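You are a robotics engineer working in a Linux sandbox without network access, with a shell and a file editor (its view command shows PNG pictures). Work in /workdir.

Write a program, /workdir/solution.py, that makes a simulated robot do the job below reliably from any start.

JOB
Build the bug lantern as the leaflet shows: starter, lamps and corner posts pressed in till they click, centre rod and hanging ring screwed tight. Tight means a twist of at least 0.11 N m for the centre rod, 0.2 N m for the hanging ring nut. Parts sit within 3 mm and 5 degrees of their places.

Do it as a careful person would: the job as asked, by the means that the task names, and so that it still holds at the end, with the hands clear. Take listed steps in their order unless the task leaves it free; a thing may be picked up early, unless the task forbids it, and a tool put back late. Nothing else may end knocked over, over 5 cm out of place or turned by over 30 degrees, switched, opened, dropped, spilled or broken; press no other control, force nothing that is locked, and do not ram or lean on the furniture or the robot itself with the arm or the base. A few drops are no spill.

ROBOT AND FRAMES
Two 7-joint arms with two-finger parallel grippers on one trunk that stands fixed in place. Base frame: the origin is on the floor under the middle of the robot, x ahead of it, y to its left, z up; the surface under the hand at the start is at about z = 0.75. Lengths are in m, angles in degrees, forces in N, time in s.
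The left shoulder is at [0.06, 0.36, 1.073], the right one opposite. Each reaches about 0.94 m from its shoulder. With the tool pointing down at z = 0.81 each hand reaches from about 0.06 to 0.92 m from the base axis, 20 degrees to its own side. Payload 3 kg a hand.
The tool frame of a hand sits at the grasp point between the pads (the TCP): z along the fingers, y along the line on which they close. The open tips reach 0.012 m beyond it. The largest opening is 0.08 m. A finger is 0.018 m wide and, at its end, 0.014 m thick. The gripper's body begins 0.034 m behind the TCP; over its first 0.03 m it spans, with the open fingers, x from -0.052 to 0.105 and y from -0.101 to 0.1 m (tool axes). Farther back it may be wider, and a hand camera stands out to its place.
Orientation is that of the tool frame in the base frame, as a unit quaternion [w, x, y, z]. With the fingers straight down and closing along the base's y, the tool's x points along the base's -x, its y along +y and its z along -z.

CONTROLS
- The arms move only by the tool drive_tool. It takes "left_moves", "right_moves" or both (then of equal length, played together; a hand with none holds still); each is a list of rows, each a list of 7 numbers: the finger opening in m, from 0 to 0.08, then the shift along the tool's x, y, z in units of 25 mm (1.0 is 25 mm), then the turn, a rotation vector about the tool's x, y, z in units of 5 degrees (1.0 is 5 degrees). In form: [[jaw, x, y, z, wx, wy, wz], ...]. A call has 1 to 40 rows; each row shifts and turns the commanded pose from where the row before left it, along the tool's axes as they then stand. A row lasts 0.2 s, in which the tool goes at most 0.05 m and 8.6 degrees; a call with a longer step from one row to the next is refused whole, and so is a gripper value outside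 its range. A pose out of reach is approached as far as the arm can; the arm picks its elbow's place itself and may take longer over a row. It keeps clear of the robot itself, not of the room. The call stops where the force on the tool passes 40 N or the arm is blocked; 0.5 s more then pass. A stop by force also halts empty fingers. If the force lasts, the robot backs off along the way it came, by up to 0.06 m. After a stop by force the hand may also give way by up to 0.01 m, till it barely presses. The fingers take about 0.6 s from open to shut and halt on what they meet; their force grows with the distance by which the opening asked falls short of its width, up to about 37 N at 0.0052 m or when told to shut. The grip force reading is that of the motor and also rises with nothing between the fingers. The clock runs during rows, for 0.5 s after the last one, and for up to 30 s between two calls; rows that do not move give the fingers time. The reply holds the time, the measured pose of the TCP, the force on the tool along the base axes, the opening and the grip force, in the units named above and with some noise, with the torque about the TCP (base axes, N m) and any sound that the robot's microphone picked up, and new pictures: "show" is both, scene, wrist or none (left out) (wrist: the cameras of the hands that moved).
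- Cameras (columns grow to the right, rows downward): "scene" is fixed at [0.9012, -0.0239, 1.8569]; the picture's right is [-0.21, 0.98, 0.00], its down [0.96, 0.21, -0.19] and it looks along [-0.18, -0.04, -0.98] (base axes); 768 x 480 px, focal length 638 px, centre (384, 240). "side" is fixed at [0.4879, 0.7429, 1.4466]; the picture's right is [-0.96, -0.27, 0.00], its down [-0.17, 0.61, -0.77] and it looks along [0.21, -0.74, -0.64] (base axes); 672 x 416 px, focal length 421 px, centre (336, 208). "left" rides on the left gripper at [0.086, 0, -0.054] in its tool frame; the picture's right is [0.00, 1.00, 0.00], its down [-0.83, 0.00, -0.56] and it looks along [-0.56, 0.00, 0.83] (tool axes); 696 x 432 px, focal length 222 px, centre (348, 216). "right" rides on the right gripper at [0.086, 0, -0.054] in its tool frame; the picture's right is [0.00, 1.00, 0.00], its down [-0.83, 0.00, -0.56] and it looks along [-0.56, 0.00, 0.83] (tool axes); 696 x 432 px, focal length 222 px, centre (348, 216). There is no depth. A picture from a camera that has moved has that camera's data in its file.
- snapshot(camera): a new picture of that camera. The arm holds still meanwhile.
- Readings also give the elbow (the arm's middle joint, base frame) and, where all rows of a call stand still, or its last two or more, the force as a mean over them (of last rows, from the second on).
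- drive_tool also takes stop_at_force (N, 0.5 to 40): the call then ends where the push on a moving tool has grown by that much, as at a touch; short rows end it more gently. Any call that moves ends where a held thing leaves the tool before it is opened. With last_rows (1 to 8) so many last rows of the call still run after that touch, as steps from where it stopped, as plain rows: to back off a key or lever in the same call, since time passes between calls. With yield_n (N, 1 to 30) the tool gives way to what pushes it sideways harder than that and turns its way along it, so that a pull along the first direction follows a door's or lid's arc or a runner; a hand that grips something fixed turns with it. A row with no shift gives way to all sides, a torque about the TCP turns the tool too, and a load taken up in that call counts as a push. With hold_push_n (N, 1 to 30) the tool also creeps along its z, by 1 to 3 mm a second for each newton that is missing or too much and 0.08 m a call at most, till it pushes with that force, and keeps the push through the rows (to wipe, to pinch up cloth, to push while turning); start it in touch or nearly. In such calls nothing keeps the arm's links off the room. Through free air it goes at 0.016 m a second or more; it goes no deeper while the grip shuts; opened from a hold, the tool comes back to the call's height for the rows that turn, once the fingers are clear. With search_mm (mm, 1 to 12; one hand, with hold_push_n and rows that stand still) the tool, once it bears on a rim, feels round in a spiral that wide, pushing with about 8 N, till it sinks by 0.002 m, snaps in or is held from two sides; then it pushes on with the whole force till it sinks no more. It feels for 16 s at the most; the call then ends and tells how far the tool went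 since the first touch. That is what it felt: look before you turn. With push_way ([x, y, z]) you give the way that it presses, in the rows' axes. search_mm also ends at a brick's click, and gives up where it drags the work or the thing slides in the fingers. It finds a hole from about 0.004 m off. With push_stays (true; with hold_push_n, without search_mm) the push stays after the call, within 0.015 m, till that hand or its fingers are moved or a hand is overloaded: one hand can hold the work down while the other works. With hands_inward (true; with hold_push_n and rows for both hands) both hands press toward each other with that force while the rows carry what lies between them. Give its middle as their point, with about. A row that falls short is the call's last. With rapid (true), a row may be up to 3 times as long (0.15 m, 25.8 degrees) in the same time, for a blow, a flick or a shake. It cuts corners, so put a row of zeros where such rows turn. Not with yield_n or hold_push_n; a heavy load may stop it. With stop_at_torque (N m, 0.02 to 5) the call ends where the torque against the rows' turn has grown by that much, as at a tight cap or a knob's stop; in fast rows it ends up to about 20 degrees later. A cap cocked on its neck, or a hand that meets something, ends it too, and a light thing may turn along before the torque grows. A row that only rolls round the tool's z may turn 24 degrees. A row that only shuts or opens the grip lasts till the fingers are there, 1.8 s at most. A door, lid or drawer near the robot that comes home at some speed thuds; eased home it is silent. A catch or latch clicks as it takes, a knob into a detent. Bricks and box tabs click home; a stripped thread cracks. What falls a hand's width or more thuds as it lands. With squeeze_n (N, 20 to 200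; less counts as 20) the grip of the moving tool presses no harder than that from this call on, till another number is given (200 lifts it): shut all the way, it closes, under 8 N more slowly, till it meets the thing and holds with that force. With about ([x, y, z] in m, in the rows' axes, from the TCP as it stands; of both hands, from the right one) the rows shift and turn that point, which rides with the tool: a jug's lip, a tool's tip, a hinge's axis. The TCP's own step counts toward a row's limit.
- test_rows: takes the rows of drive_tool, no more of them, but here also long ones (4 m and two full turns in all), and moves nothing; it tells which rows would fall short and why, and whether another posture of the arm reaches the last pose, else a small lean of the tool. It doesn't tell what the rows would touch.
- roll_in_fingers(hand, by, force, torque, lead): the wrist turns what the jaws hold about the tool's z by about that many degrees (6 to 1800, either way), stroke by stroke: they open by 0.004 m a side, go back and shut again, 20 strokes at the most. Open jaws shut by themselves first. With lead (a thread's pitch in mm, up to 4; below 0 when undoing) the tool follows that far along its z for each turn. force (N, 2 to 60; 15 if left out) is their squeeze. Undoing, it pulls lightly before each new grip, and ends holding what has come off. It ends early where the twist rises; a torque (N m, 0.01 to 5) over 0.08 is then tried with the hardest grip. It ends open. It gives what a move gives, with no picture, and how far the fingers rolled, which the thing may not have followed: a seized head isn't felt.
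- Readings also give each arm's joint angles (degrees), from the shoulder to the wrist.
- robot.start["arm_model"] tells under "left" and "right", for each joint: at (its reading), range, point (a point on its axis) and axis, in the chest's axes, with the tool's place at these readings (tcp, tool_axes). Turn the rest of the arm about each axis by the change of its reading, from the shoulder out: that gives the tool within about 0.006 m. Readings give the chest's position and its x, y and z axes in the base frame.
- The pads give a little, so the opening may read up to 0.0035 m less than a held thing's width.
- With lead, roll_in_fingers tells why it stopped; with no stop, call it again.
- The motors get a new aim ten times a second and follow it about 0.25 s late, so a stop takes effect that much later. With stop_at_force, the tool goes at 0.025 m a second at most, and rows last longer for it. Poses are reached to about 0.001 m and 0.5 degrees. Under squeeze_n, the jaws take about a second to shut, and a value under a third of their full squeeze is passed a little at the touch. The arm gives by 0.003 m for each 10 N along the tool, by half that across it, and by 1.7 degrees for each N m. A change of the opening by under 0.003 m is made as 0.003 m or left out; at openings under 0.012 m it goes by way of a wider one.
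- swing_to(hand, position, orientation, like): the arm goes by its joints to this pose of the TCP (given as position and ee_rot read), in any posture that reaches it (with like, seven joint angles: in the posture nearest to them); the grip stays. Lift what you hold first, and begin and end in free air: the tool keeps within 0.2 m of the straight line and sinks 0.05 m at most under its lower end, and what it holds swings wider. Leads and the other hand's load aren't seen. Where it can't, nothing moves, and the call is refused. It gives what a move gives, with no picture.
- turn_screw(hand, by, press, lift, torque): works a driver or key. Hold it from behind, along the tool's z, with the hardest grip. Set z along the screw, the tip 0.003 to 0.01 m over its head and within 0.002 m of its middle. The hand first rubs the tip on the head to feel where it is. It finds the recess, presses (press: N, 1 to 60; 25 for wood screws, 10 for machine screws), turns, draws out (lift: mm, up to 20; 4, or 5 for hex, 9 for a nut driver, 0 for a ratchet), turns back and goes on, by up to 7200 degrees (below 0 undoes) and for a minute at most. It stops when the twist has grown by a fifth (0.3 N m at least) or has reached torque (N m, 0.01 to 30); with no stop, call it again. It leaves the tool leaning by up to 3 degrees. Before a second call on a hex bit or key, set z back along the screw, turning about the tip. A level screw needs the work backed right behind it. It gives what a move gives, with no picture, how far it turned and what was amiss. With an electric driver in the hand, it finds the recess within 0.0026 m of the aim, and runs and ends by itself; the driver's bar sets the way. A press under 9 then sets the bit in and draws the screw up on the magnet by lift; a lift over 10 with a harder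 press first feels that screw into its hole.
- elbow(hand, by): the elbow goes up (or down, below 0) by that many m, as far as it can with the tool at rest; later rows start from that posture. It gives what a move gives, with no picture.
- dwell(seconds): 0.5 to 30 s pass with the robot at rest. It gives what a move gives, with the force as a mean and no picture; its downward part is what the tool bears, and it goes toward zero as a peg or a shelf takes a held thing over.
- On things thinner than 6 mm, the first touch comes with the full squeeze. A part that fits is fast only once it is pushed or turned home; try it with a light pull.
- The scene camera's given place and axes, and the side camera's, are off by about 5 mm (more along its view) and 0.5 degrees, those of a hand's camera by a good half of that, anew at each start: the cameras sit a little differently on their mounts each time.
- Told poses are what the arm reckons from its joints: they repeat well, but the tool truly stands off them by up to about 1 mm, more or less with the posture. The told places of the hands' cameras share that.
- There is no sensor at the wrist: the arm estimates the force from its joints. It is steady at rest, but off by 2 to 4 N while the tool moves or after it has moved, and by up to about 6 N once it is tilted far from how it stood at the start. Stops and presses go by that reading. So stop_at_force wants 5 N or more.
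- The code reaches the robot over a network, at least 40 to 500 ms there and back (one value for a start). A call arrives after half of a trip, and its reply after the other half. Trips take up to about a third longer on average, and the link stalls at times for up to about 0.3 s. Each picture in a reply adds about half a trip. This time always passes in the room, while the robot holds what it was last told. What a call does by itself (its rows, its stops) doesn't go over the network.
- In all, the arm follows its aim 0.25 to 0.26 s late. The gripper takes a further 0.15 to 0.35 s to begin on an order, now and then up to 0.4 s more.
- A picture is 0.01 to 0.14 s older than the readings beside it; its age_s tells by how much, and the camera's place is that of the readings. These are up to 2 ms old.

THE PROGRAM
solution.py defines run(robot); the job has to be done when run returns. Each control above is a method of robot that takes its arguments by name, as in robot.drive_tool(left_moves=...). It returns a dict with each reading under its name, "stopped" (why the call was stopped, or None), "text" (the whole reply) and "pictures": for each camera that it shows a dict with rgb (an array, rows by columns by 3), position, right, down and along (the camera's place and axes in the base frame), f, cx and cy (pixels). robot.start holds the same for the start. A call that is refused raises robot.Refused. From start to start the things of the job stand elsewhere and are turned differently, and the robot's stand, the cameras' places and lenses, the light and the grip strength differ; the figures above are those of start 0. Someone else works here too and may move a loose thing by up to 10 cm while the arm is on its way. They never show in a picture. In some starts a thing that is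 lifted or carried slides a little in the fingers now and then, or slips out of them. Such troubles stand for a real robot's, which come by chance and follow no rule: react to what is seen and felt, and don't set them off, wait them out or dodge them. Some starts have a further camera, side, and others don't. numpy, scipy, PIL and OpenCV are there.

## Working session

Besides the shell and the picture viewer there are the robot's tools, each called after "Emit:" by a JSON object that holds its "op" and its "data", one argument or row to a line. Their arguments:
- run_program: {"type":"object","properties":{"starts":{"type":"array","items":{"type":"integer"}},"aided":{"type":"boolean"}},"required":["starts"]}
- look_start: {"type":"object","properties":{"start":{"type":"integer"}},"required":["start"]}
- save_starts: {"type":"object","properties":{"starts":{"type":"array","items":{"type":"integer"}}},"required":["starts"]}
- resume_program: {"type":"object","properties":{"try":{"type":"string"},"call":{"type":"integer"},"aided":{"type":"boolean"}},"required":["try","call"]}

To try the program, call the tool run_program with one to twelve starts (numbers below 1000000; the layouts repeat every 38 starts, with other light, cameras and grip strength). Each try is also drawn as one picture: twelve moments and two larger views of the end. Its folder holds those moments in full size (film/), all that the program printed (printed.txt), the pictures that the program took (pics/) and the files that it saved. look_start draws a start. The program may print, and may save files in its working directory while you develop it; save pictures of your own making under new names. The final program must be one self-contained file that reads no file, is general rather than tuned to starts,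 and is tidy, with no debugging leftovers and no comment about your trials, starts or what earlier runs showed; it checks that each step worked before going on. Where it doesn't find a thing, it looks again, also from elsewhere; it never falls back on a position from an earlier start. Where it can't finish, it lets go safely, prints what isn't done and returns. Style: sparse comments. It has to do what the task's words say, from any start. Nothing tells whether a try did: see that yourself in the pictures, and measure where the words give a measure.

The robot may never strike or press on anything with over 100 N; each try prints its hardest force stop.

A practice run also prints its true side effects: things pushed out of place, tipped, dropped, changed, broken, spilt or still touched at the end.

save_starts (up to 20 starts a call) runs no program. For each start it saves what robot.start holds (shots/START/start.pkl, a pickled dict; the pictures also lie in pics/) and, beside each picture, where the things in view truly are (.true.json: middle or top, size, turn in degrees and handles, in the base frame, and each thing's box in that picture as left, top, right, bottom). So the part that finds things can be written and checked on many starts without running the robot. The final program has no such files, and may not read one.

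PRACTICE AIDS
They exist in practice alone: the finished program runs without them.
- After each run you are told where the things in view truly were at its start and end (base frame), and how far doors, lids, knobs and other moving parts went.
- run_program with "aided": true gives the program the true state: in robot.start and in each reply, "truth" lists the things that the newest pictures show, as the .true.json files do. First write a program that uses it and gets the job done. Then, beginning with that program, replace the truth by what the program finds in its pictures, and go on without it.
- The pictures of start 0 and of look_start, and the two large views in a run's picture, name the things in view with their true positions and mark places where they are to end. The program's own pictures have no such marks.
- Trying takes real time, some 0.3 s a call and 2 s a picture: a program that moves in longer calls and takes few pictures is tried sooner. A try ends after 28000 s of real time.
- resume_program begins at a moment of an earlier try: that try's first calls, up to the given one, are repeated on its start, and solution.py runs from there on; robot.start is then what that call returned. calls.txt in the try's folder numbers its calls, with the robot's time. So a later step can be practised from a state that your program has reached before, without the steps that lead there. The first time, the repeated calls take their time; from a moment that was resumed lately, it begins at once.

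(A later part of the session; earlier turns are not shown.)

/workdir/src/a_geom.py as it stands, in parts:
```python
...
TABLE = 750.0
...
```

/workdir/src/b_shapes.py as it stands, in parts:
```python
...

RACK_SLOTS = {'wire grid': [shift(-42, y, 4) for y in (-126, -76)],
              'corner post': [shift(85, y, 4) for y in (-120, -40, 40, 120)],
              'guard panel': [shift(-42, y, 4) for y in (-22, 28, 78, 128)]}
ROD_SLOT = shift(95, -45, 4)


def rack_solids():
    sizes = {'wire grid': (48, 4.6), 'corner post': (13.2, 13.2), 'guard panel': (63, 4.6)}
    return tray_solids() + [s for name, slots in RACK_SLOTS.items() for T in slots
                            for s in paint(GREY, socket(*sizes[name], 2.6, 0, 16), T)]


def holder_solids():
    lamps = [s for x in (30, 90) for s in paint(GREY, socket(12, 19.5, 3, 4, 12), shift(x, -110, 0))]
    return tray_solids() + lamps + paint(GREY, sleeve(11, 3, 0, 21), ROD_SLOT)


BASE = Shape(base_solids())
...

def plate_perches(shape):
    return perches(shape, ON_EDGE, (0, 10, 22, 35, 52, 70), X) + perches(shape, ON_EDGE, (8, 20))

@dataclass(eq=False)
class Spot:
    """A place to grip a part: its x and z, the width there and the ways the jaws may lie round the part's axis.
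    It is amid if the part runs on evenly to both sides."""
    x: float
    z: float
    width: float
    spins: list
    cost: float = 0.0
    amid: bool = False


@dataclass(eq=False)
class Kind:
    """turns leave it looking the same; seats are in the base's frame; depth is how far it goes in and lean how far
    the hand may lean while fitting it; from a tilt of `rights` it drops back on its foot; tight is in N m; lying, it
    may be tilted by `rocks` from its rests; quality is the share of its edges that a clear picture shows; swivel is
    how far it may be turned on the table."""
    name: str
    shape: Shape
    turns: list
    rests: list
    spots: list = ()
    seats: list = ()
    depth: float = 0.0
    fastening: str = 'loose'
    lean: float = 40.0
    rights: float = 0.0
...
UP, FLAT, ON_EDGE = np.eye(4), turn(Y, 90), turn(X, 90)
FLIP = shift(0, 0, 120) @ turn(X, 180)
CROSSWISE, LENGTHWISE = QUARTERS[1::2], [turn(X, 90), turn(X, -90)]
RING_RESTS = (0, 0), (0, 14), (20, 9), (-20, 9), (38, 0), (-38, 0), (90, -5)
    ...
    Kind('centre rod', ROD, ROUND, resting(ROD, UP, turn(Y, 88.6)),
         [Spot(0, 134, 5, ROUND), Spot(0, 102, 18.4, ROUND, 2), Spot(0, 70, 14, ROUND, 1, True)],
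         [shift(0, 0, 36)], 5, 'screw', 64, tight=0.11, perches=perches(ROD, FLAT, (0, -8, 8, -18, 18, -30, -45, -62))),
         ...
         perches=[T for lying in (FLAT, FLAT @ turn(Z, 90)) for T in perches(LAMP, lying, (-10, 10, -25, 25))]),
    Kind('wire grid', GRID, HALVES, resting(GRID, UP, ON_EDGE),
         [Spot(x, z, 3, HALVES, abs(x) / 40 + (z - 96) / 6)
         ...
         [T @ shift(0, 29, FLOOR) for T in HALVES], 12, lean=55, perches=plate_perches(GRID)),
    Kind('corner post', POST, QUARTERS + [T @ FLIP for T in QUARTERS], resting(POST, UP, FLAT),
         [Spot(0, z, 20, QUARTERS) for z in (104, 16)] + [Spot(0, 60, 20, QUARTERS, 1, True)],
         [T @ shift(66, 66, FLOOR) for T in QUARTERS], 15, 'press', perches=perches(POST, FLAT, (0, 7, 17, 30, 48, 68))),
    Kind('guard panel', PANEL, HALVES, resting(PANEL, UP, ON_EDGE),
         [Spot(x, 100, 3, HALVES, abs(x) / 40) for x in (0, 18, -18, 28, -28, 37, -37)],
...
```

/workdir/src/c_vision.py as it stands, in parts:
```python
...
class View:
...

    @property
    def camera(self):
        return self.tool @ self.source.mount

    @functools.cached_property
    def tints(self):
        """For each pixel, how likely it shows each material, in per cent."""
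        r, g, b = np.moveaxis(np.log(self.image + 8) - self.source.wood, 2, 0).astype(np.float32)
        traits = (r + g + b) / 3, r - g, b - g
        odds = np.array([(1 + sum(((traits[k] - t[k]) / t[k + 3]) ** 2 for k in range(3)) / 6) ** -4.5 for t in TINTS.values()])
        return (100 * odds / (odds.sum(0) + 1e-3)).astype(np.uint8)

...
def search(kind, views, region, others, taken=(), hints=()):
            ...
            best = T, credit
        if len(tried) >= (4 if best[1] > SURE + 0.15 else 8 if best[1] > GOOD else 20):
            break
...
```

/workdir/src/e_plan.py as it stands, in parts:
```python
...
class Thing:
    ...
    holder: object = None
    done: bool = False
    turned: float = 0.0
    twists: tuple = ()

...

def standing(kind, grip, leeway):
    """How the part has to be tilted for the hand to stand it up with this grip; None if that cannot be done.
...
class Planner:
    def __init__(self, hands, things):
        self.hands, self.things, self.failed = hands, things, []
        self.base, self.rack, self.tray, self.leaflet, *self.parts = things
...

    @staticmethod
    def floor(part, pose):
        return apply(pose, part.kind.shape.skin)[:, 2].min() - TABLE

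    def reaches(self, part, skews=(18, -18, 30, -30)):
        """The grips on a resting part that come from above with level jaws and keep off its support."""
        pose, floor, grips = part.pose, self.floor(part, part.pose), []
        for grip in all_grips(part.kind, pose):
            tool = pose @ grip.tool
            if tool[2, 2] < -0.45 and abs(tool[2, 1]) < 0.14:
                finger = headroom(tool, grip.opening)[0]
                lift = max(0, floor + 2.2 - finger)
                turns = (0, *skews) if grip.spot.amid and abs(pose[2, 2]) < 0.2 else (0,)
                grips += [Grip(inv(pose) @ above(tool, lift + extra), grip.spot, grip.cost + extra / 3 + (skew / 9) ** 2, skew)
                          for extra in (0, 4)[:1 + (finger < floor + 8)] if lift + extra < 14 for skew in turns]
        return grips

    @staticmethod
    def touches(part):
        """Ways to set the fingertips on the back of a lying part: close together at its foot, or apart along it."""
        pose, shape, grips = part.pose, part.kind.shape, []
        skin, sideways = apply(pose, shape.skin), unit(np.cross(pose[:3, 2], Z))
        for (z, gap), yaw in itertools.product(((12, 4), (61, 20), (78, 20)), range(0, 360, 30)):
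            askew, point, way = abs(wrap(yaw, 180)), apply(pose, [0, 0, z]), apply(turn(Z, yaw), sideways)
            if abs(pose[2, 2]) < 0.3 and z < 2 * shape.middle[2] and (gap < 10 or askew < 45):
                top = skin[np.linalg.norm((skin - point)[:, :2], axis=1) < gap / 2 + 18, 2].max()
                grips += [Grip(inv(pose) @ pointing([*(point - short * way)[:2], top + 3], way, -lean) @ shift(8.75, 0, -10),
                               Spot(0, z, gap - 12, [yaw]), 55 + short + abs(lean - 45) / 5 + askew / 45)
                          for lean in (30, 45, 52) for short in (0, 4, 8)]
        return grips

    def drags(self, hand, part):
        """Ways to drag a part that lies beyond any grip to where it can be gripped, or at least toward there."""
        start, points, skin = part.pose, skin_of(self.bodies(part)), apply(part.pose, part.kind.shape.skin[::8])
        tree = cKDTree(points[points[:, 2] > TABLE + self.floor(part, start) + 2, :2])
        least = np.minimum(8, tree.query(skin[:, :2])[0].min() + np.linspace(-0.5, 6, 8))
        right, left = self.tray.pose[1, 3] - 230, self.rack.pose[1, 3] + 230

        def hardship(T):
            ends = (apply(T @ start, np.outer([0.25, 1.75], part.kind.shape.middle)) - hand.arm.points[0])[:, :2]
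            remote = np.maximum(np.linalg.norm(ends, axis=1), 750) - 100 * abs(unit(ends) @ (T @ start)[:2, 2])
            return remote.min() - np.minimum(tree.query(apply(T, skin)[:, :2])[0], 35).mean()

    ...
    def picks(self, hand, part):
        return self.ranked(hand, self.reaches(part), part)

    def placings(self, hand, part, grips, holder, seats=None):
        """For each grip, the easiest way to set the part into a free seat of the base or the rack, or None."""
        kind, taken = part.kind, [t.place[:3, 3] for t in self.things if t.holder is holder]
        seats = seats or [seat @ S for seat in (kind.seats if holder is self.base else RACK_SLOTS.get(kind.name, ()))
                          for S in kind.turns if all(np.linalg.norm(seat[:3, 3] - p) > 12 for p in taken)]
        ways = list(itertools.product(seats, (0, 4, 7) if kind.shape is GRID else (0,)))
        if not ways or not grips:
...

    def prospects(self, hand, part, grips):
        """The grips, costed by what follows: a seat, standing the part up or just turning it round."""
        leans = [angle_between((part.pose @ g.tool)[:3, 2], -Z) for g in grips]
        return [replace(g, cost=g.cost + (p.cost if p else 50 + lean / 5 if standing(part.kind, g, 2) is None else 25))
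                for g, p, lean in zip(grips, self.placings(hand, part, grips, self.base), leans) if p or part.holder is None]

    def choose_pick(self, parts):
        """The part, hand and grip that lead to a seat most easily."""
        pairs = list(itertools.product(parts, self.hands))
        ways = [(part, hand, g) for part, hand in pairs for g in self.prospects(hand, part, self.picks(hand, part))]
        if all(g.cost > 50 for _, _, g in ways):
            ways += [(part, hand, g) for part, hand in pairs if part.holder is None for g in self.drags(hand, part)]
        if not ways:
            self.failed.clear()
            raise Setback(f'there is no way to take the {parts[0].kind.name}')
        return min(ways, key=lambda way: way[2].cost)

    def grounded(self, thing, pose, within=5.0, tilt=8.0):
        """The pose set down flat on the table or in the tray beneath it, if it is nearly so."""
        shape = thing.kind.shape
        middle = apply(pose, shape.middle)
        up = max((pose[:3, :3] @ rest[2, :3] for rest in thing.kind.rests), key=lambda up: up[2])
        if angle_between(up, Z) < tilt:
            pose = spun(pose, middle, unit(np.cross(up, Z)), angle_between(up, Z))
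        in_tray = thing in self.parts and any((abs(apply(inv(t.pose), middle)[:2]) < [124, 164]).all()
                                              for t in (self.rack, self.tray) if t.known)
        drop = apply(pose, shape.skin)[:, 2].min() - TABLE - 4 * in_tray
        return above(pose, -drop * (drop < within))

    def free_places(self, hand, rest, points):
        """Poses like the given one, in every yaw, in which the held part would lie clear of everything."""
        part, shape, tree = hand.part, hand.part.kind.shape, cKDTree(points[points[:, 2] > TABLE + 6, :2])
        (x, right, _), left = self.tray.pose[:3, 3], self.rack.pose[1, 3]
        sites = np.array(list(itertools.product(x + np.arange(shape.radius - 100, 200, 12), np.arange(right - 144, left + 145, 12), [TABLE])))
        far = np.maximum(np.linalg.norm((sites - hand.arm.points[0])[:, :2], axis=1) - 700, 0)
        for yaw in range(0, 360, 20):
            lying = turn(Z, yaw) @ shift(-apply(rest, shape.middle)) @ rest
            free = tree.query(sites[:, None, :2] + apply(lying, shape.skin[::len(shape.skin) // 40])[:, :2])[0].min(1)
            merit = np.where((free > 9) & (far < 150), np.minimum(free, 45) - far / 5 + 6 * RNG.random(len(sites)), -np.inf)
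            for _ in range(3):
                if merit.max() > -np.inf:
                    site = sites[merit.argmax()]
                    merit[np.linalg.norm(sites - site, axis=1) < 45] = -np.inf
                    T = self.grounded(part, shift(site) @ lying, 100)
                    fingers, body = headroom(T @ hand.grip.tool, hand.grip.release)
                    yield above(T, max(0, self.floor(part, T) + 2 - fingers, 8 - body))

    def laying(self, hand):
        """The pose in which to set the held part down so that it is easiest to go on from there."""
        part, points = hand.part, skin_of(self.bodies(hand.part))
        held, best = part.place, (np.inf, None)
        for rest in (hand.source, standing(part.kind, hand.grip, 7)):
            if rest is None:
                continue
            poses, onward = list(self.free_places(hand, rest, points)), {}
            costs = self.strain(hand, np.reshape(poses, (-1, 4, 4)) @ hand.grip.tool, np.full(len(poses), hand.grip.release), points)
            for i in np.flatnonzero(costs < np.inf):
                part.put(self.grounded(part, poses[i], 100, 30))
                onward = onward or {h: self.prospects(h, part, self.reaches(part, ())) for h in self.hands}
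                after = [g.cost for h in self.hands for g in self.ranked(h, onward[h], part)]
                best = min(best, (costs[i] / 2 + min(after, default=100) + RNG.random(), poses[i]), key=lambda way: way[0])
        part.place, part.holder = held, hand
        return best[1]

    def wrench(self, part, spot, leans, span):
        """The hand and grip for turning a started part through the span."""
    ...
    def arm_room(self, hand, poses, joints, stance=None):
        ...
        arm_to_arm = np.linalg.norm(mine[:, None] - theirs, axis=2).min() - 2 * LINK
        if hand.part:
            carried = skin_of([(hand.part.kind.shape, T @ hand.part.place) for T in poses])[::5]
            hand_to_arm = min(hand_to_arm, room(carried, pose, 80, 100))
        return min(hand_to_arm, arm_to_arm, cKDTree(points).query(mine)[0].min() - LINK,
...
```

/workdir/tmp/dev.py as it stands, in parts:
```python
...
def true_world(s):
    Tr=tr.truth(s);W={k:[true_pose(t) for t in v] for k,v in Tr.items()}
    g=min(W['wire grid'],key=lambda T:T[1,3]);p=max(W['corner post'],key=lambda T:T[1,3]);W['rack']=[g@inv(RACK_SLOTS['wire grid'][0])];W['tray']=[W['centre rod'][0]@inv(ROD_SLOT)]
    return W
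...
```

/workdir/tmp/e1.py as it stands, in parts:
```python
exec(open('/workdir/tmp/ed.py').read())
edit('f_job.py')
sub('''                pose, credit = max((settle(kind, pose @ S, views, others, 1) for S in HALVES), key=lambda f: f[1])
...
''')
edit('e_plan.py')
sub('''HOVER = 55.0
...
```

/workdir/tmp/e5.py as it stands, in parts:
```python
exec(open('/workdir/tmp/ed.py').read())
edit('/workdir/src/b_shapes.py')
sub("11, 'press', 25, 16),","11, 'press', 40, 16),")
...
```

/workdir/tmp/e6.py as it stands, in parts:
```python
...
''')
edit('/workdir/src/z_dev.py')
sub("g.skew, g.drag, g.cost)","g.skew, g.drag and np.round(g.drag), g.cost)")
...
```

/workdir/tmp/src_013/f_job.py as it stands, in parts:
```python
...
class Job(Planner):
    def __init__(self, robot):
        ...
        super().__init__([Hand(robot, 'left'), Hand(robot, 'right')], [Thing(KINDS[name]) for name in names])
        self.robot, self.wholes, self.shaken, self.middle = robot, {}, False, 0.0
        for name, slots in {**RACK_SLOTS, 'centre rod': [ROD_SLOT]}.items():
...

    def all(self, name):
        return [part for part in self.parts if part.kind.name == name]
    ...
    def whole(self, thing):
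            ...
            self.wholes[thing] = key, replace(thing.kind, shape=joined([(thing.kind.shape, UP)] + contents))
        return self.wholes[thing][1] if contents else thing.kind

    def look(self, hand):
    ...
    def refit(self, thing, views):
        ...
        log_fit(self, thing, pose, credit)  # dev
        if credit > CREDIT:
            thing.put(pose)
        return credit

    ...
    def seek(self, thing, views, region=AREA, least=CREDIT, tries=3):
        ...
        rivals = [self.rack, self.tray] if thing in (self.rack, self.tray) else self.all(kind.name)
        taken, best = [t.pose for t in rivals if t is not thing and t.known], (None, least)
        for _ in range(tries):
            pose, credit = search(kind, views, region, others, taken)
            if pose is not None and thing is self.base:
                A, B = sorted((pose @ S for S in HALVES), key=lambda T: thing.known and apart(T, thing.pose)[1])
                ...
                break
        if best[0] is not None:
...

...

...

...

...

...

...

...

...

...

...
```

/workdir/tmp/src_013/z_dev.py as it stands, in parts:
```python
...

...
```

```bash
cd /workdir/src; cat > /tmp/e4.py <<'E'
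exec(open('/workdir/tmp/ed.py').read())
edit('b_shapes.py')
between("RACK_SLOTS = {","def holder_solids","""ROD_SLOT = shift(95, -45, 4)
SLOTS = {('rack', 'wire grid'): [shift(-42, y, 4) for y in (-126, -76)],
         ('rack', 'corner post'): [shift(85, y, 4) for y in (-120, -40, 40, 120)],
         ('rack', 'guard panel'): [shift(-42, y, 4) for y in (-22, 28, 78, 128)],
         ('tray', 'centre rod'): [ROD_SLOT]}


def rack_solids():
    sizes = {'wire grid': (48, 4.6), 'corner post': (13.2, 13.2), 'guard panel': (63, 4.6)}
    return tray_solids() + [s for name, size in sizes.items() for T in SLOTS['rack', name]
                            for s in paint(GREY, socket(*size, 2.6, 0, 16), T)]


""")
sub('''def plate_perches(shape):''','''def either_end_up(turns, height):
    return turns + [T @ shift(0, 0, height) @ turn(X, 180) for T in turns]


def plate_perches(shape):''')
sub("FLIP = shift(0, 0, 120) @ turn(X, 180)\n","")
sub("QUARTERS + [T @ FLIP for T in QUARTERS]","either_end_up(QUARTERS, 120)")
sub("GRID, HALVES,","GRID, either_end_up(HALVES, 100),")
sub("PANEL, HALVES,","PANEL, either_end_up(HALVES, 104),")
sub("Spot(0, 70, 14, ROUND, 1, True)],","*[Spot(0, z, 14, ROUND, 1, z > 20) for z in (12, 40, 70)]],")
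sub("+ [Spot(0, 60, 20, QUARTERS, 1, True)],","+ [Spot(0, z, 20, QUARTERS, 1, z == 60) for z in (8, 38, 60, 82, 112)],")
sub('''    @functools.cached_property
    def fallen(self):''','''    @property
    def plate(self):
        return self.shape in (GRID, PANEL)

    @property
    def long(self):
        """Whether there is room for both hands on it."""
        return self.plate or self.shape in (ROD, LAMP, POST)

    @functools.cached_property
    def fallen(self):''')

edit('c_vision.py')
sub("if len(tried) >= (4","if len(tried) - len(hints) >= (4")

edit('e_plan.py')
sub('''    done: bool = False
''','''    done: bool = False
    fallen: bool = False
''')
between("@dataclass(eq=False)\nclass Grip","@dataclass(eq=False)\nclass Placing",'''@dataclass(eq=False)
class Grip:
    """tool is the tool's pose in the part's frame. The jaws come at it turned by skew, and square it up as they shut;
    they stand wider than the part by `spare`. With a scoop the tool first goes through those poses. With a drag
    (x, y, angle) the fingertips only press on the part."""
    tool: np.ndarray
    spot: Spot
    cost: float
    skew: float = 0.0
    spare: float = 12.0
    scoop: tuple = ()
    drag: tuple = None

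    def at(self, pose):
        tool = pose @ (self.scoop[0] if self.scoop else self.tool)
        return spun(tool, tool[:3, 3], Z, self.skew) if self.skew else tool

    @property
    def opening(self):
        return min(80.0, self.spot.width + self.spare + abs(self.skew) / 2.5)

    @property
    def release(self):
        return self.spot.width + 6


''')
sub('''def standing(kind''','''def scoop(edge, span, depth, first, last, floor):
    """How to raise a plate's edge on one pad, that reaches `depth` past it, while the hand leans from `first` to `last`.
    The edge's frame has y along the plate's upper normal and z toward the opposite edge. Returns the tool's poses and
    the opening."""
    slope = angle_between(edge[:3, 2], Z) - 90
    sink = np.clip(apply(edge, [0, 0, span])[2] - floor, 0, 20) * (slope < 45)
    rise, askew = max(0, 80 - last - slope), np.radians(np.clip(90 - slope - first, 0, 80))
    opening, poses = min(80, max(18, (8 + depth * np.sin(askew)) / np.cos(askew))), []
    for s in np.linspace(0, 1, 7):
        raised = above(edge, -s * sink) @ shift(0, 0, span) @ turn(X, s * rise) @ shift(0, 0, -span)
        lean = first + min(1, 2 * s) * (last - first)
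        poses.append(raised @ turn(X, max(0, 90 - slope - s * rise - lean)) @ shift(0, opening / 2, depth - 10))
    inward = np.r_[unit(poses[0][:2, 1]), 0]
    return [shift(-(4 + depth / 3) * inward) @ poses[0]] + [shift(2 * inward) @ T for T in poses], opening


def standing(kind''')
between("    def reaches(self","    @staticmethod\n    def touches",'''    def reaches(self, part, skews=(18, -18, 30, -30)):
        """The grips on a resting part that come from above with level jaws and keep off its support."""
        pose, floor, grips = part.pose, self.floor(part, part.pose), []
        slant, extras, spares = (0.3, (0, 4, 8), (12, 6)) if part.fallen else (0.14, (0, 4), (12,))
        for grip in all_grips(part.kind, pose):
            tool = pose @ grip.tool
            if tool[2, 2] < -0.45 and abs(tool[2, 1]) < slant:
                finger = headroom(tool, grip.opening)[0]
                lift = max(0, floor + 2.2 - finger)
                turns = (0, *skews) if grip.spot.amid and abs(pose[2, 2]) < 0.2 else (0,)
                grips += [Grip(inv(pose) @ above(tool, lift + extra), grip.spot,
                               grip.cost + extra ** 2 / 12 + (skew / 9) ** 2 + (12 - spare) / 2, skew, spare)
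                          for extra, skew, spare in itertools.product(extras if finger < floor + 8 else (0,), turns, spares)
                          if lift + extra < 14]
        return grips

    def scoops(self, hand, part):
        """Grips that begin with a finger slipped under an edge of a fallen plate."""
        pose, shape, grips = part.pose, part.kind.shape, []
        half, normal = shape.high.max(0) - shape.middle, pose[:3, 1] * np.sign(pose[2, 1])
        for (k, j), sign in itertools.product(((0, 2), (2, 0)), (1, -1)):
            inward = sign * pose[:3, k]
            rim = frame(apply(pose, shape.middle) - half[k] * inward - 1.5 * normal, np.cross(normal, inward), normal, inward)
            if rim[2, 2] > 0.15 or abs(rim[2, 0]) > 0.4:
                continue
            for along, depth, (first, last), spin in itertools.product(
                    np.linspace(9 - half[j], half[j] - 9, 9), (12, 9, 6), ((22, 42), (22, 30), (15, 30)), HALVES):
                edge = rim @ shift(along, 0, 0)
                path, opening = scoop(edge, 2 * half[k], depth, first, last, TABLE + 4)
                cost = abs(along) / 15 + (12 - depth) / 1.5 + (22 - first) / 2 + (42 - last) / 12
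                grips.append(Grip(inv(pose) @ edge @ shift(0, 1.5, depth - 7) @ spin, Spot(along, 0, 3, HALVES), cost,
                                  spare=opening - 3, scoop=tuple(inv(pose) @ T @ spin for T in path)))
        grips = self.ranked(hand, grips, part)
        stages = np.reshape([pose @ g.scoop[i] for g in grips for i in (1, 3, 5, 7)], (-1, 4, 4))
        costs = self.strain(hand, stages, np.repeat([g.opening for g in grips], 4), skin_of(self.bodies(part)))
        return [replace(g, cost=(g.cost + c) / 2 + 8) for g, c in zip(grips, costs.reshape(-1, 4).max(1)) if c < np.inf]

''')
sub("for lean in (30, 45, 52) for short","for lean in (10, 30, 45, 52) for short")
sub("if abs(pose[2, 2]) < 0.3 and z <","if abs(pose[2, 2]) < 0.3 and not part.kind.plate and z <")
sub('''        return self.ranked(hand, self.reaches(part), part)
''','''        return self.ranked(hand, self.reaches(part), part) + (self.scoops(hand, part) if part.fallen and part.kind.plate else [])

    def vacancies(self, kind, holder):
        """The free seats or slots for a part of this kind, in the holder's frame."""
        seats = kind.seats if holder is self.base else SLOTS.get((holder.kind.name, kind.name), ())
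        taken = [t.place[:3, 3] for t in self.things if t.holder is holder]
        return [seat for seat in seats if all(np.linalg.norm(seat[:3, 3] - p) > 12 for p in taken)]
''')
between("        kind, taken = part.kind, [t.place","        ways = list(itertools.product(seats",'''        kind = part.kind
        seats = seats or [seat @ S for seat in self.vacancies(kind, holder) for S in kind.turns]
''')
between("    def prospects(self","    def choose_pick",'''    def prospects(self, hand, part, grips):
        """The grips, costed by what follows: a seat, the other hand, standing the part up or just turning it round."""
        def detour(grip):
            if part.kind.long and abs(grip.tool[2, 2]) < 0.4:
                return 16
            return 25 if standing(part.kind, grip, 2) is not None else 50 + angle_between(grip.at(part.pose)[:3, 2], -Z) / 5

        return [replace(g, cost=g.cost + (p.cost if p else detour(g)))
                for g, p in zip(grips, self.placings(hand, part, grips, self.base)) if p or part.holder is None]

    def apart_on(self, giver, grip):
        """Whether the other hand can come to this grip on the held part, and the giver draw back, without touching."""
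        held, opening = giver.grip.tool, giver.grip.opening
        givers, takers = (skin_of([(BODY, T)] + finger_bodies(T, gap)) for T, gap in ((held, opening), (grip.tool, grip.opening)))
        return room(giver.part.kind.shape.skin, grip.tool, grip.opening) > 2 and all(
            min(room(givers, grip.tool @ shift(0, 0, -back), grip.opening), room(takers, held @ shift(0, 0, -back), opening)) > 9
            for back in (0, 25, 50))

    def meeting(self, giver):
        """The other hand's grip and the part's pose in which to hand the held part over; None if there are none."""
        taker, part, held = self.other(giver), giver.part, giver.grip.tool
        grips = [replace(g, tool=S @ g.tool) for g in all_grips(part.kind) if part.kind.long and g.tool[2, 2] < -0.99
                 for S in {S[2, 2] > 0: S for S in part.kind.turns}.values()]
        grips = [g for g in grips if abs(g.tool[:3, 2] @ held[:3, 2]) < 0.65 and self.apart_on(giver, g)]
        ways = []
        for grip, placing in zip(grips, self.placings(taker, part, grips, self.base)):
            y, z = unit(giver.side * (grip.tool - held)[:3, 2]), -unit((grip.tool + held)[:3, 2])
            between = frame((grip.tool + held)[:3, 3] / 2, np.cross(y, z), y, z)
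            ways += [(replace(grip, cost=grip.cost + placing.cost), shift(x, self.middle, TABLE + 330) @ turn(Z, yaw) @ inv(between))
                     for x in (580, 680) for yaw in (0, 25, -25) if placing]
        if not ways:
            return None
        poses, tools, points = np.array([T for _, T in ways]), np.array([g.tool for g, _ in ways]), skin_of(self.bodies(part))
        costs = [g.cost for g, _ in ways] + sum(
            self.strain(hand, poses @ T @ shift(0, 0, -back), np.full(len(ways), 80), points) / 2
            for hand, T in ((giver, held), (taker, tools)) for back in (0, 90))
        return ways[costs.argmin()] if costs.min() < np.inf else None

''')
sub("up = max((pose[:3, :3] @ rest[2, :3] for rest in thing.kind.rests), key=lambda up: up[2])",
    "up = max(((pose @ S)[:3, :3] @ rest[2, :3] for rest in thing.kind.rests for S in thing.kind.turns), key=lambda up: up[2])")
between("    def free_places(self","    def wrench",'''    def free_places(self, hand, rest, points):
        """Poses like the given one, in every yaw, in which the hand can lay its part clear of everything, with costs."""
        part, shape, tree = hand.part, hand.part.kind.shape, cKDTree(points[points[:, 2] > TABLE + 6, :2])
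        (x, right, _), left = self.tray.pose[:3, 3], self.rack.pose[1, 3]
        sites = np.array(list(itertools.product(x + np.arange(shape.radius - 100, 200, 12), np.arange(right - 144, left + 145, 12), [TABLE])))
        far = np.maximum(np.linalg.norm((sites - hand.arm.points[0])[:, :2], axis=1) - 700, 0)
        for yaw in range(0, 360, 20):
            lying, poses = turn(Z, yaw) @ shift(-apply(rest, shape.middle)) @ rest, []
            free = tree.query(sites[:, None, :2] + apply(lying, shape.skin[::len(shape.skin) // 40])[:, :2])[0].min(1)
            merit = np.where((free > 9) & (far < 150), np.minimum(free, 45) - far / 5 + 6 * RNG.random(len(sites)), -np.inf)
            while len(poses) < 10 and merit.max() > -np.inf:
                site = sites[merit.argmax()]
                merit[np.linalg.norm(sites - site, axis=1) < 45] = -np.inf
                T = self.grounded(part, shift(site) @ lying, 100)
                fingers, body = headroom(T @ hand.grip.tool, hand.grip.release)
                poses.append(above(T, max(0, self.floor(part, T) + 2 - fingers, 8 - body)))
            costs = self.strain(hand, np.reshape(poses, (-1, 4, 4)) @ hand.grip.tool, np.full(len(poses), hand.grip.release), points)
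            yield from [(T, cost) for T, cost in zip(poses, costs) if cost < np.inf][:3]

    def laying(self, hand):
        """The pose in which to set the held part down so that it is easiest to go on from there."""
        part, points = hand.part, skin_of(self.bodies(hand.part))
        held, best = part.place, (np.inf, None)
        for rest in (hand.source, standing(part.kind, hand.grip, 7)):
            onward = {}
            for pose, cost in [] if rest is None else list(self.free_places(hand, rest, points)):
                part.put(self.grounded(part, pose, 100, 30))
                onward = onward or {h: self.prospects(h, part, self.reaches(part, ())) for h in self.hands}
                after = [g.cost for h in self.hands for g in self.ranked(h, onward[h], part)]
                best = min(best, (cost / 2 + min(after, default=100) + RNG.random(), pose), key=lambda way: way[0])
        part.place, part.holder = held, hand
        return best[1]

''')
sub("        self.hands, self.things, self.failed = hands, things, []","        self.hands, self.things, self.failed, self.middle = hands, things, [], 0.0")

edit('f_job.py')
between("        self.robot, self.wholes, self.shaken","    def all(self",'''        self.robot, self.wholes, self.shaken = robot, {}, False
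        for (holder, name), slots in SLOTS.items():
            for part, slot in zip(self.all(name), slots):
                part.holder, part.place = getattr(self, holder), slot

''')
sub("        return self.wholes[thing][1] if contents else thing.kind\n","        return self.wholes[thing][1] if contents else thing.kind.fallen if thing.fallen else thing.kind\n")
sub('''        if credit > CREDIT:
            thing.put(pose)
''','''        if credit > CREDIT:
            thing.put(self.grounded(thing, pose, 4, 3) if thing.fallen else pose)
''')
between("        taken, best = [t.pose for t in rivals","            if pose is not None and thing is self.base",'''        taken, best = [t.pose for t in rivals if t is not thing and t.known], (None, least)
        homes = [(holder, seat) for holder in (self.base, self.rack, self.tray) if thing.fallen for seat in self.vacancies(kind, holder)]
        hints = [holder.pose @ seat for holder, seat in homes if region[2] < (holder.pose @ seat)[1, 3] < region[3]]
        for _ in range(tries):
            pose, credit = search(kind, views, region, others, taken, hints)
''')
between("        if best[0] is not None:\n            thing.put","    def look_from",'''        if best[0] is None:
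            return False
        upright = max((best[0] @ S for S in kind.turns), key=lambda T: round(T[2, 2], 1))
        thing.put(upright if thing.fallen else self.grounded(thing, upright))
        self.refit(thing, views)
        for holder, slot in homes:
            if holder is not self.base and alike(kind, thing.pose, holder.pose @ slot, 7, 16):
                thing.holder, thing.place, thing.fallen = holder, slot, False
        return True

''')
sub('''        return [self.look_from(hand, x + dx, y + dy) for dx, dy in ((-40, -70), (30, 70))]
''','''        stands = [(-40, -70, -X), (30, 70, -X), (-20, 20, hand.side * Y), (-20, -20, -hand.side * Y)]
        return [self.look_from(hand, x + dx, y + dy, 240, way) for dx, dy, way in stands[:4 if thing.fallen else 2]]
''')
sub('''        self.require(part.holder or part)
        if part.holder:
            x, y = part.pose[:2, 3]
            if self.showing(part, [self.look_from(self.hands[int(y < self.middle)], x, y, 270)]) < GOOD:
                self.find(part, GOOD)
''','''        self.require(part.holder or part)
        if part.holder:
            x, y = part.pose[:2, 3]
            if self.showing(part, [self.look_from(self.hands[int(y < self.middle)], x, y, 270)]) < GOOD:
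                part.fallen = True
                part.fallen = self.find(part, GOOD) and part.fallen
''')
sub("return abs(unit(offset) @ sightline) + np.linalg.norm(offset) / 200","return 0.5 / (abs(unit(offset) @ crosswise) + 0.2) + np.linalg.norm(offset) / 200")
sub("work, sightline = worker.arm.solve(np.array(goals), worker.joints)[0], unit(goals[0][:2, 0])","work, crosswise = worker.arm.solve(np.array(goals), worker.joints)[0], unit(goals[0][:2, 1])")
between("    def seize(self","    def drag(self",'''    @staticmethod
    def shut_on(hand, grip):
        """Shuts the jaws. Returns whether they stand as far apart as the part is wide."""
        hand.open(0)
        width = grip.spot.width
        return max(0.55 * width, width - 4.2) < hand.gap < width + 1.8 + abs(grip.skew) / 6 + 6 * bool(grip.scoop)

    @staticmethod
    def take(hand, part, grip, goal):
        error = twist(untwist(inv(hand.pose) @ goal) * [1, 0, 1, 0, 1, 0])
        hand.source, hand.taken = part.pose, error @ inv(grip.tool)
        hand.part, hand.grip = part, Grip(inv(hand.taken), grip.spot, 0.0)
        part.place, part.holder, part.fallen = hand.taken, hand, False

    def seize(self, hand, part, grip):
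        goal, name = grip.at(part.pose), part.kind.name
        if not self.ranked(hand, [grip], part):
            raise Setback(f'the {name} lies otherwise than it seemed to')
        self.failed.append((hand, goal))
        if hand.falls_short([above(goal, 45), goal]):
            raise Setback(f'the {name} is out of reach')
        hand.open(grip.opening)
        hand.move(above(goal, 45))
        arrived = hand.lower(goal, 0, 2.5, 8) < 2.5
        if arrived and grip.scoop:
            *path, goal = (part.pose @ T for T in grip.scoop[1:])
            hand.move(*path, goal, stride=6)
        if not (arrived and self.shut_on(hand, grip)):
            note('bad grip', hand.jaw, hand.gap)  # dev
            hand.open(grip.opening)
            hand.lift(HOVER)
            self.look_again(part)
            raise Setback(f'the jaws missed the {name}')
        self.failed.pop()
        self.take(hand, part, grip, goal)

    def hand_over(self, giver, grip, pose):
        taker, part, back = self.other(giver), giver.part, shift(0, 0, -90)
        note('HAND OVER', part.kind.name, giver.name, grip_text(grip), brief(pose))  # dev
        self.travel(giver, pose @ giver.grip.tool)
        self.sight(giver, [self.look(giver)])
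        taker.jaw, path = 80, self.route(taker, part.pose @ grip.tool @ back, 15)
        self.failed.append((taker, pose @ grip.tool))
        if path is None:
            raise Setback(f'the {taker.name} hand has no free way')
        taker.move(*path, still=2)
        self.sight(giver, [self.look(giver), self.look(taker)])
        goal = part.pose @ grip.tool
        if not self.apart_on(giver, grip):
            raise Setback(f'the {part.kind.name} has shifted in the fingers')
        taker.open(grip.opening)
        taker.move(goal @ shift(0, 0, -35))
        if taker.move(goal, stop_at_force=10) or not self.shut_on(taker, grip):
            taker.open(grip.opening)
            taker.move(goal @ back)
            raise Setback(f'the {taker.name} hand missed the {part.kind.name}')
        self.failed.pop()
        self.take(taker, part, grip, goal)
        taker.source, giver.part = giver.source, None
        giver.open(giver.grip.opening)
        giver.move(giver.pose @ back)
        self.park(giver)

''')
sub('''        hand.lift(30)
        self.sight(hand, [self.look(hand)])
        pose = self.laying(hand)''','''        hand.lift(max(0, 30 + self.floor(part, hand.source) - self.floor(part, part.pose)))
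        self.sight(hand, [self.look(hand)])
        pose = self.laying(hand)''')
sub("running, (top, hub, _) =","running, (top, hub, *_) =")
between("    def put_away(self","    def advance",'''    def put_in(self, hand, holder):
        """Sets the held part into the base or the rack. Returns whether there was a way to."""
        placing, = self.placings(hand, hand.part, [hand.grip], holder)
        if placing:
            self.insert(hand, placing)
        return bool(placing)

    def carry_on(self, hand):
        """Fits the held part, or moves it on to where it is easier to take."""
        if not self.put_in(hand, self.base):
            meeting = self.meeting(hand)
            if meeting:
                self.hand_over(hand, *meeting)
            elif not self.put_in(hand, self.rack):
                self.lay_down(hand)

''')
sub("return self.put_away(hand, [self.base, self.rack])","return self.carry_on(hand)")
sub('''                hand.part = None
                hand.open(30)''','''                hand.part, part.fallen = None, True
                hand.open(30)''')
sub('''                if hand.part:
                    self.put_away(hand, [self.rack])
''','''                if hand.part and not self.put_in(hand, self.rack):
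                    self.lay_down(hand)
''')
edit('z_dev.py')
sub("g.drag and np.round(g.drag), g.cost)","g.drag and np.round(g.drag), g.cost) + (' SCOOP open %.0f' % g.opening if g.scoop else '')")
edit(None)
E
python3 /tmp/e4.py; cd ../tmp; grep -n "RACK_SLOTS" *.py ../src/*.py | cut -c1-60; sed -i "s/RACK_SLOTS\['wire grid'\]/SLOTS['rack','wire grid']/" dev.py; cat t54.py
```

```text
dev.py:38:    g=min(W['wire grid'],key=lambda T:T[1,3]);p=ma
t34.py:12:    sl=[(KINDS[n].shape,T) for n,S in (RACK_SLOTS 
t34.py:21:    g=min(TW['wire grid'],key=lambda T:T[1,3])[:3,
t36.py:12:    sl=[(KINDS[n].shape,T) for n,S in (RACK_SLOTS 
t36.py:21:    g=min(TW['wire grid'],key=lambda T:T[1,3])[:3,
t37.py:27:                empt=[H2@S for S in RACK_SLOTS.get
t73.py:5:rack=R.state(V[0].i)[1][1];S=rack@RACK_SLOTS['wire 
exec(open('rv.py').read())
np.set_printoptions(precision=0)
def job_at(run,t):
    R=Run(run); i=max(k for k,r in enumerate(R.rec) if r['t']<=t)
    n=int(run.split('start')[1])%38
    d=pickle.load(open(f'/workdir/shots/{n}/start.pkl','rb'))
    J=Job(type('R',(),{'start':d,'Refused':Exception}))
    for th,(name,T,h) in zip(J.things,R.state(i)):
        th.place,th.holder=T,None
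    for th,(name,T,h) in zip(J.things,R.state(i)):
        if h in('base','rack','tray'): th.put(T,getattr(J,h))
    return R,i,J
if __name__=='__main__':
  for run,t in (('011_start40',559),('011_start66',481)):
    R,i,J=job_at(run,t); h=J.hands[1]
    print(run,h.arm.points[0],J.tray.pose[:3,3],yaw_of(J.tray.pose))
    for p in J.all('lamp')+J.all('hanging ring')+J.all('starter'):
        print(p.kind.name,p.holder and p.holder.kind.name,p.pose[:3,3],100*p.pose[:3,2],100*p.pose[:3,0],'in tray',apply(inv(J.tray.pose),apply(p.pose,p.kind.shape.middle)), [ (t['centre'],t['yaw'],t['tilt']) for k in range(8) for t in [R.truth(k,p.kind.name,apply(p.pose,p.kind.shape.middle))] if t][:1])
    p=[p for p in J.all('lamp') if p.holder is None][0]
    m=apply(p.pose,[0,0,61])-h.arm.points[0]
    print('r',np.linalg.norm(m[:2]),'off',angle_between(unit(m[:2]),p.pose[:2,2]))
    G=J.touches(p);tools=np.array([g.at(p.pose) for g in G]);q,miss=h.arm.solve(tools)
    pts=skin_of(J.bodies())
    for g,T,ms in zip(G,tools,miss):
        if ms<8: print(T[:3,3],100*T[:3,2],'miss %.1f'%ms,np.round(headroom(T,g.opening),1),'room %.1f'%room(pts,T,g.opening))
    G=J.reaches(p);tools=np.array([g.at(p.pose) for g in G]);q,miss=h.arm.solve(tools)
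    for k in np.argsort(miss)[:8]:
        g,T=G[k],tools[k];print('grip',g.spot.z,g.skew,T[:3,3],100*T[:3,2],'miss %.1f'%miss[k],np.round(headroom(T,g.opening),1),'room %.1f'%room(pts,T,g.opening))
```

```bash
cd /workdir/src; cat > /tmp/e5.py <<'E'
exec(open('/workdir/tmp/ed.py').read())
edit('f_job.py')
between("        self.require(part.holder or part)\n","    def confirm(",'''        holder, place, part.fallen = part.holder, part.place, part.holder is None and part in self.parts
        self.require(holder or part)
        x, y = part.pose[:2, 3]
        if holder and self.showing(part, [self.look_from(self.hands[int(y < self.middle)], x, y, 270)]) < GOOD:
            part.fallen = True
            if not self.find(part, GOOD) or alike(part.kind, part.pose, holder.pose @ place, 7, 10):
                part.holder, part.place, part.fallen = holder, place, False

''')
sub('''        hints = [holder.pose @ seat for holder, seat in homes if region[2] < (holder.pose @ seat)[1, 3] < region[3]]
''','''        hints = [holder.pose @ seat for holder, seat in homes] + ([thing.pose] if thing.fallen and thing.known else [])
        hints = [T for T in hints if region[2] < T[1, 3] < region[3]]
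''')
sub('''        if pose is None:
            raise Setback(f'there is no place''','''        if pose is None:
            self.failed.clear()
            raise Setback(f'there is no place''')
edit('e_plan.py')
sub("        for rest in (hand.source, standing(part.kind, hand.grip, 7)):","        for rest in () if part.kind.plate else (hand.source, standing(part.kind, hand.grip, 7)):")
edit(None)
E
python3 /tmp/e5.py; cd ../tmp; cat > t75.py <<'E'
__name__='x'
exec(open('/workdir/tmp/t54.py').read())
exec(open('/workdir/tmp/drops.py').read())
exec(open('/workdir/src/z_dev.py').read());LOG=sys.stdout
def plan(J,part):
    t0=time.process_time()
    try: p,h,g=J.choose_pick([part])
    except Setback as e: print('   ',e,'%.1fs'%(time.process_time()-t0));return
    T=g.at(part.pose);print('   ',h.name,grip_text(g),'spare %.0f'%g.spare,'tool z',(100*T[:3,2]).round(),'%.1fs'%(time.process_time()-t0))
    if g.drag: return g
    h.pose=T;J.take(h,part,g,T);t0=time.process_time()
    pl,=J.placings(h,part,[h.grip],J.base)
    if pl: print('    direct',pl.cost)
    else:
        m=J.meeting(h);print('    meeting',m and (grip_text(m[0]),brief(m[1])),'%.1fs'%(time.process_time()-t0))
    return g
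for k in map(int,sys.argv[1:]):
    R,kind,V,T0,others,taken,t=case(k)
    R,i,J=job_at(CASES[k][0],V[0].rec['t']);J.middle=(J.rack.pose[1,3]+J.tray.pose[1,3])/2
    part=[p for p in J.all(kind.name) if p.holder is None and p.known][0];part.fallen=True
    print(CASES[k],J.seek(part,V,around(T0)),part.holder and part.holder.kind.name,brief(part.pose),t['centre'])
    for p in J.all(kind.name):
        if p is not part and p.holder is J.rack and kind.name=='corner post': p.place=None
    plan(J,part)
E
export OMP_NUM_THREADS=1; python3 t75.py 0 1 2 3 11 9 > o1.txt 2>&1 & python3 t75.py 4 5 6 7 8 > o2.txt 2>&1; wait; cat o1.txt o2.txt | grep -v ' seek \| refit '
```

```text
('013_start6', 'centre rod', [17, 18, 19, 20]) True None [ 792.8 -206.4  761.1] z[-99 -14   2] yaw -171.8 [0.714, -0.217, 0.763]
    right spot(0,134,w5) at [ -5.8   0.  134.1] along [ 87.  -0. -50.] x [-50.   0. -87.] skew 0 drag None cost 13.9 spare 12 tool z [ 47.   7. -88.] 1.8s
    direct 9.537983681530354
('013_start9', 'centre rod', [17, 18, 19, 20]) True None [ 799.1 -293.7  761.1] z[-97  26   2] yaw 164.9 [0.723, -0.272, 0.763]
    right spot(0,40,w14) at [-5.4 -0.  40.1] along [100.   0.  -0.] x [  0.   0. 100.] skew 0 drag None cost 18.6 spare 12 tool z [  -2.    1. -100.] 1.6s
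    meeting ('spot(0,134,w5) at [  0.   0. 134.] along [   0.   -0. -100.] x [  0. 100.   0.] skew 0 drag None cost 3.6', '[ 605.2   -4.2 1016.5] z[-30  64  71] yaw 115.0') 0.3s
('013_start5', 'centre rod', [17, 18, 19, 20]) True None [ 808.6 -176.3  770.5] z[-73  -3  68] yaw -175.4 [0.749, -0.178, 0.826]
    right spot(0,134,w5) at [ -0.   0. 134.] along [ 26.  -1. -97.] x [97. -3. 26.] skew 0 drag None cost 8.0 spare 12 tool z [ 53.   2. -85.] 0.9s
    direct 5.88046549443084
('012_start78', 'centre rod', [17, 18]) True None [ 778.4 -292.4  761. ] z[-99  11   5] yaw -105.8 [0.697, -0.283, 0.763]
    right spot(0,70,w14) at [-9.3  2.7 70.5] along [ 83. -24. -50.] x [ 48. -14.  87.] skew 0 drag None cost 14.2 spare 12 tool z [ 45.  -5. -89.] 2.4s
    direct 7.696007746676603
('013_start0', 'centre rod', [17, 18, 19, 20]) True tray [ 807.4 -324.6  753.1] z[  0   0 100] yaw 0.1 [0.805, -0.325, 0.834]
    right spot(0,134,w5) at [  0.   0. 134.] along [  -0.    0. -100.] x [-100.    0.   -0.] skew 0 drag None cost 4.6 spare 12 tool z [   0.   -0. -100.] 1.6s
    direct 3.608803831369703
('013_start0', 'wire grid', [-5, -4, -3, -1]) True rack [667.7 203.1 754. ] z[  0   0 100] yaw -0.1 [0.668, 0.201, 0.804]
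    left spot(0,96,w3) at [-0.  0. 96.] along [  -0.    0. -100.] x [-100.    0.   -0.] skew 0 drag None cost 4.4 spare 12 tool z [   0.   -0. -100.] 4.4s
    direct 3.3705184711353255
('013_start4', 'corner post', [-5, -4, -3, -1]) True None [853.6 366.9 764. ] z[-95 -32   0] yaw -68.6 [0.797, 0.347, 0.764]
    there is no way to take the corner post 2.0s
('013_start5', 'corner post', [-5, -4, -3, -1]) True None [754.2 421.2 764. ] z[  2 100   0] yaw -4.0 [0.755, 0.482, 0.764]
    there is no way to take the corner post 3.7s
('013_start11', 'corner post', [38, 39]) True None [944.7 359.  760. ] z[-98 -13  11] yaw -169.6 [0.885, 0.351, 0.766]
    left spot(0,82,w20) at [ 0. -0. 82.] along [ 97.  -0. -26.] x [26. -0. 97.] skew 0 drag None cost 18.3 spare 12 tool z [ 15.   1. -99.] 1.2s
    meeting ('spot(0,104,w20) at [-0.  0. 16.] along [  0.  -0. 100.] x [  0. 100.   0.] skew 0 drag None cost 2.9', '[ 663.6   15.  1109.8] z[ 34  72 -61] yaw -115.0') 0.2s
('013_start10', 'guard panel', [-5, -4, -3, -1]) True None [676.5 276.9 754.5] z[ 0 33 95] yaw -0.0 [0.677, 0.294, 0.804]
    there is no way to take the guard panel 0.5s
('012_start113', 'guard panel', [102, 103]) True None [707.4 253.8 770.7] z[  1 100   0] yaw 179.5 [0.708, 0.306, 0.772]
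    left spot(-38.25,0,w3) at [-38.2  -0.   -1. ] along [ -0.   0. 100.] x [100.  -0.  -0.] skew 0 drag None cost 18.9 SCOOP open 36 spare 33 tool z [  0.  37. -93.] 2.4s
    direct 3.945440487446448
```

```bash
cd /workdir/tmp; cat > t76.py <<'E'
sys_argv=__import__('sys').argv;ks=list(map(int,sys_argv[1:]));del sys_argv[1:]
exec(open('/workdir/tmp/t75.py').read())
for k in ks:
    R,kind,V,T0,others,taken,t=case(k)
    R,i,J=job_at(CASES[k][0],V[0].rec['t']);J.middle=(J.rack.pose[1,3]+J.tray.pose[1,3])/2
    part=[p for p in J.all(kind.name) if p.holder is None and p.known][0];part.fallen=True
    J.seek(part,V,around(T0));print('rack',J.rack.pose[:3,3])
    for p in J.all(kind.name):
        if p is not part and p.holder is J.rack and kind.name=='corner post': p.place=None
    h=J.hands[0];pts=skin_of(J.bodies());pan=skin_of([(p.kind.shape,p.pose) for p in J.all('guard panel')])
    for G in (J.reaches(part),J.touches(part)):
        tools=np.array([g.at(part.pose) for g in G]);q,miss=h.arm.solve(tools);rows=[]
        for g,T,ms in zip(G,tools,miss):
            r=min(room(pts,above(T,z),g.opening) for z in (0,14,40));rows.append((r-ms/3,g,T,ms,r,room(pan,T,g.opening)))
        rows.sort(key=lambda r:-r[0])
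        for _,g,T,ms,r,rp in rows[:7]: print('  z',g.spot.z,'skew',g.skew,'spare',g.spare,T[:3,3],100*T[:3,2],100*T[:3,0],'miss %.1f room %.1f panels %.1f'%(ms,r,rp))
        print()
E
OMP_NUM_THREADS=1 python3 t76.py 4 5 | grep -v ' seek \| refit '
```

```text
rack [759.1 281.1 750. ]
  z 16 skew 0 spare 6 [838.5 361.8 775.2] [   0.   -0. -100.] [-94.9 -31.5  -0. ] miss 0.0 room -2.4 panels 1.1
  z 16 skew 0 spare 6 [838.5 361.8 771.2] [   0.   -0. -100.] [-94.9 -31.5  -0. ] miss 0.0 room -2.4 panels 1.1
  z 16 skew 0 spare 6 [838.5 361.8 767.2] [   0.   -0. -100.] [94.9 31.5  0. ] miss 0.0 room -2.4 panels 4.3
  z 16 skew 0 spare 6 [838.5 361.8 771.2] [   0.   -0. -100.] [94.9 31.5  0. ] miss 0.0 room -2.4 panels 4.3
  z 16 skew 0 spare 6 [838.5 361.8 775.2] [   0.   -0. -100.] [94.9 31.5  0. ] miss 0.0 room -2.4 panels 4.3
  z 16 skew 0 spare 6 [838.5 361.8 767.2] [   0.   -0. -100.] [-94.9 -31.5  -0. ] miss 0.0 room -2.4 panels 1.1
  z 8 skew 0 spare 6 [846.1 364.4 777.2] [ 24.6   8.2 -96.6] [-91.7 -30.4 -25.9] miss 0.0 room -3.0 panels -3.0

  z 12 skew 0.0 spare 12.0 [848.8 365.3 788.4] [ 16.5   5.5 -98.5] [93.5 31.  17.4] miss 0.0 room 1.7 panels 2.0
  z 12 skew 0.0 spare 12.0 [849.  361.7 788.4] [ 17.   -3.5 -98.5] [ 96.5 -19.9  17.4] miss 0.0 room 1.0 panels 1.0
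  z 12 skew 0.0 spare 12.0 [845.1 362.5 788.4] [ 17.   -3.5 -98.5] [ 96.5 -19.9  17.4] miss 0.0 room -0.3 panels -0.3
  z 12 skew 0.0 spare 12.0 [841.2 363.3 788.4] [ 17.   -3.5 -98.5] [ 96.5 -19.9  17.4] miss 0.0 room -0.3 panels -0.3
  z 12 skew 0.0 spare 12.0 [835.5 364.5 788.4] [-17.    3.5 -98.5] [-96.5  19.9  17.4] miss 7.3 room 1.8 panels 1.8
  z 12 skew 0.0 spare 12.0 [839.4 363.7 788.4] [-17.    3.5 -98.5] [-96.5  19.9  17.4] miss 10.5 room 1.7 panels 1.7
  z 12 skew 0.0 spare 12.0 [845.  364.  788.4] [ 16.5   5.5 -98.5] [93.5 31.  17.4] miss 0.0 room -2.0 panels -2.0

rack [709.  429.4 749.6]
  z 60 skew 0 spare 12 [755.7 481.1 767.2] [   0.   -0. -100.] [  2.2 100.   -0. ] miss 0.0 room -5.3 panels -5.3
  z 60 skew 0 spare 6 [755.7 481.1 767.2] [   0.   -0. -100.] [  2.2 100.   -0. ] miss 0.0 room -5.3 panels -5.3
  z 60 skew 0 spare 12 [755.7 481.1 767.2] [   0.   -0. -100.] [  -2.2 -100.     0. ] miss 0.0 room -5.3 panels -5.3
  z 60 skew 0 spare 6 [755.7 481.1 767.2] [   0.   -0. -100.] [  -2.2 -100.     0. ] miss 0.0 room -5.3 panels -5.3
  z 60 skew 0 spare 6 [755.7 481.1 771.2] [   0.   -0. -100.] [  -2.2 -100.     0. ] miss 0.0 room -5.3 panels -5.3
  z 60 skew 0 spare 6 [755.7 481.1 775.2] [   0.   -0. -100.] [  2.2 100.   -0. ] miss 0.0 room -5.3 panels -5.3
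  z 60 skew 0 spare 6 [755.7 481.1 771.2] [   0.   -0. -100.] [  2.2 100.   -0. ] miss 0.0 room -5.3 panels -5.3

  z 12 skew 0.0 spare 12.0 [755.8 433.1 788.4] [-17.4   0.4 -98.5] [-98.5   2.1  17.4] miss 0.0 room 2.2 panels 3.4
  z 61 skew 0.0 spare 12.0 [756.9 482.1 788.4] [-17.4   0.4 -98.5] [-98.5   2.1  17.4] miss 0.0 room 2.2 panels 4.4
  z 12 skew 0.0 spare 12.0 [751.8 433.2 788.4] [-17.4   0.4 -98.5] [-98.5   2.1  17.4] miss 0.0 room 2.2 panels 3.4
  z 61 skew 0.0 spare 12.0 [752.9 482.2 788.4] [-17.4   0.4 -98.5] [-98.5   2.1  17.4] miss 0.0 room 2.2 panels 4.4
  z 12 skew 0.0 spare 12.0 [755.9 431.  790.1] [-37.9  69.1 -61.6] [-29.6  54.   78.8] miss 0.0 room 1.7 panels 4.1
  z 12 skew 0.0 spare 12.0 [757.8 427.5 790.1] [-37.9  69.1 -61.6] [-29.6  54.   78.8] miss 0.0 room 1.7 panels 7.3
  z 12 skew 0.0 spare 12.0 [759.7 424.  790.1] [-37.9  69.1 -61.6] [-29.6  54.   78.8] miss 0.0 room 1.6 panels 9.3
```

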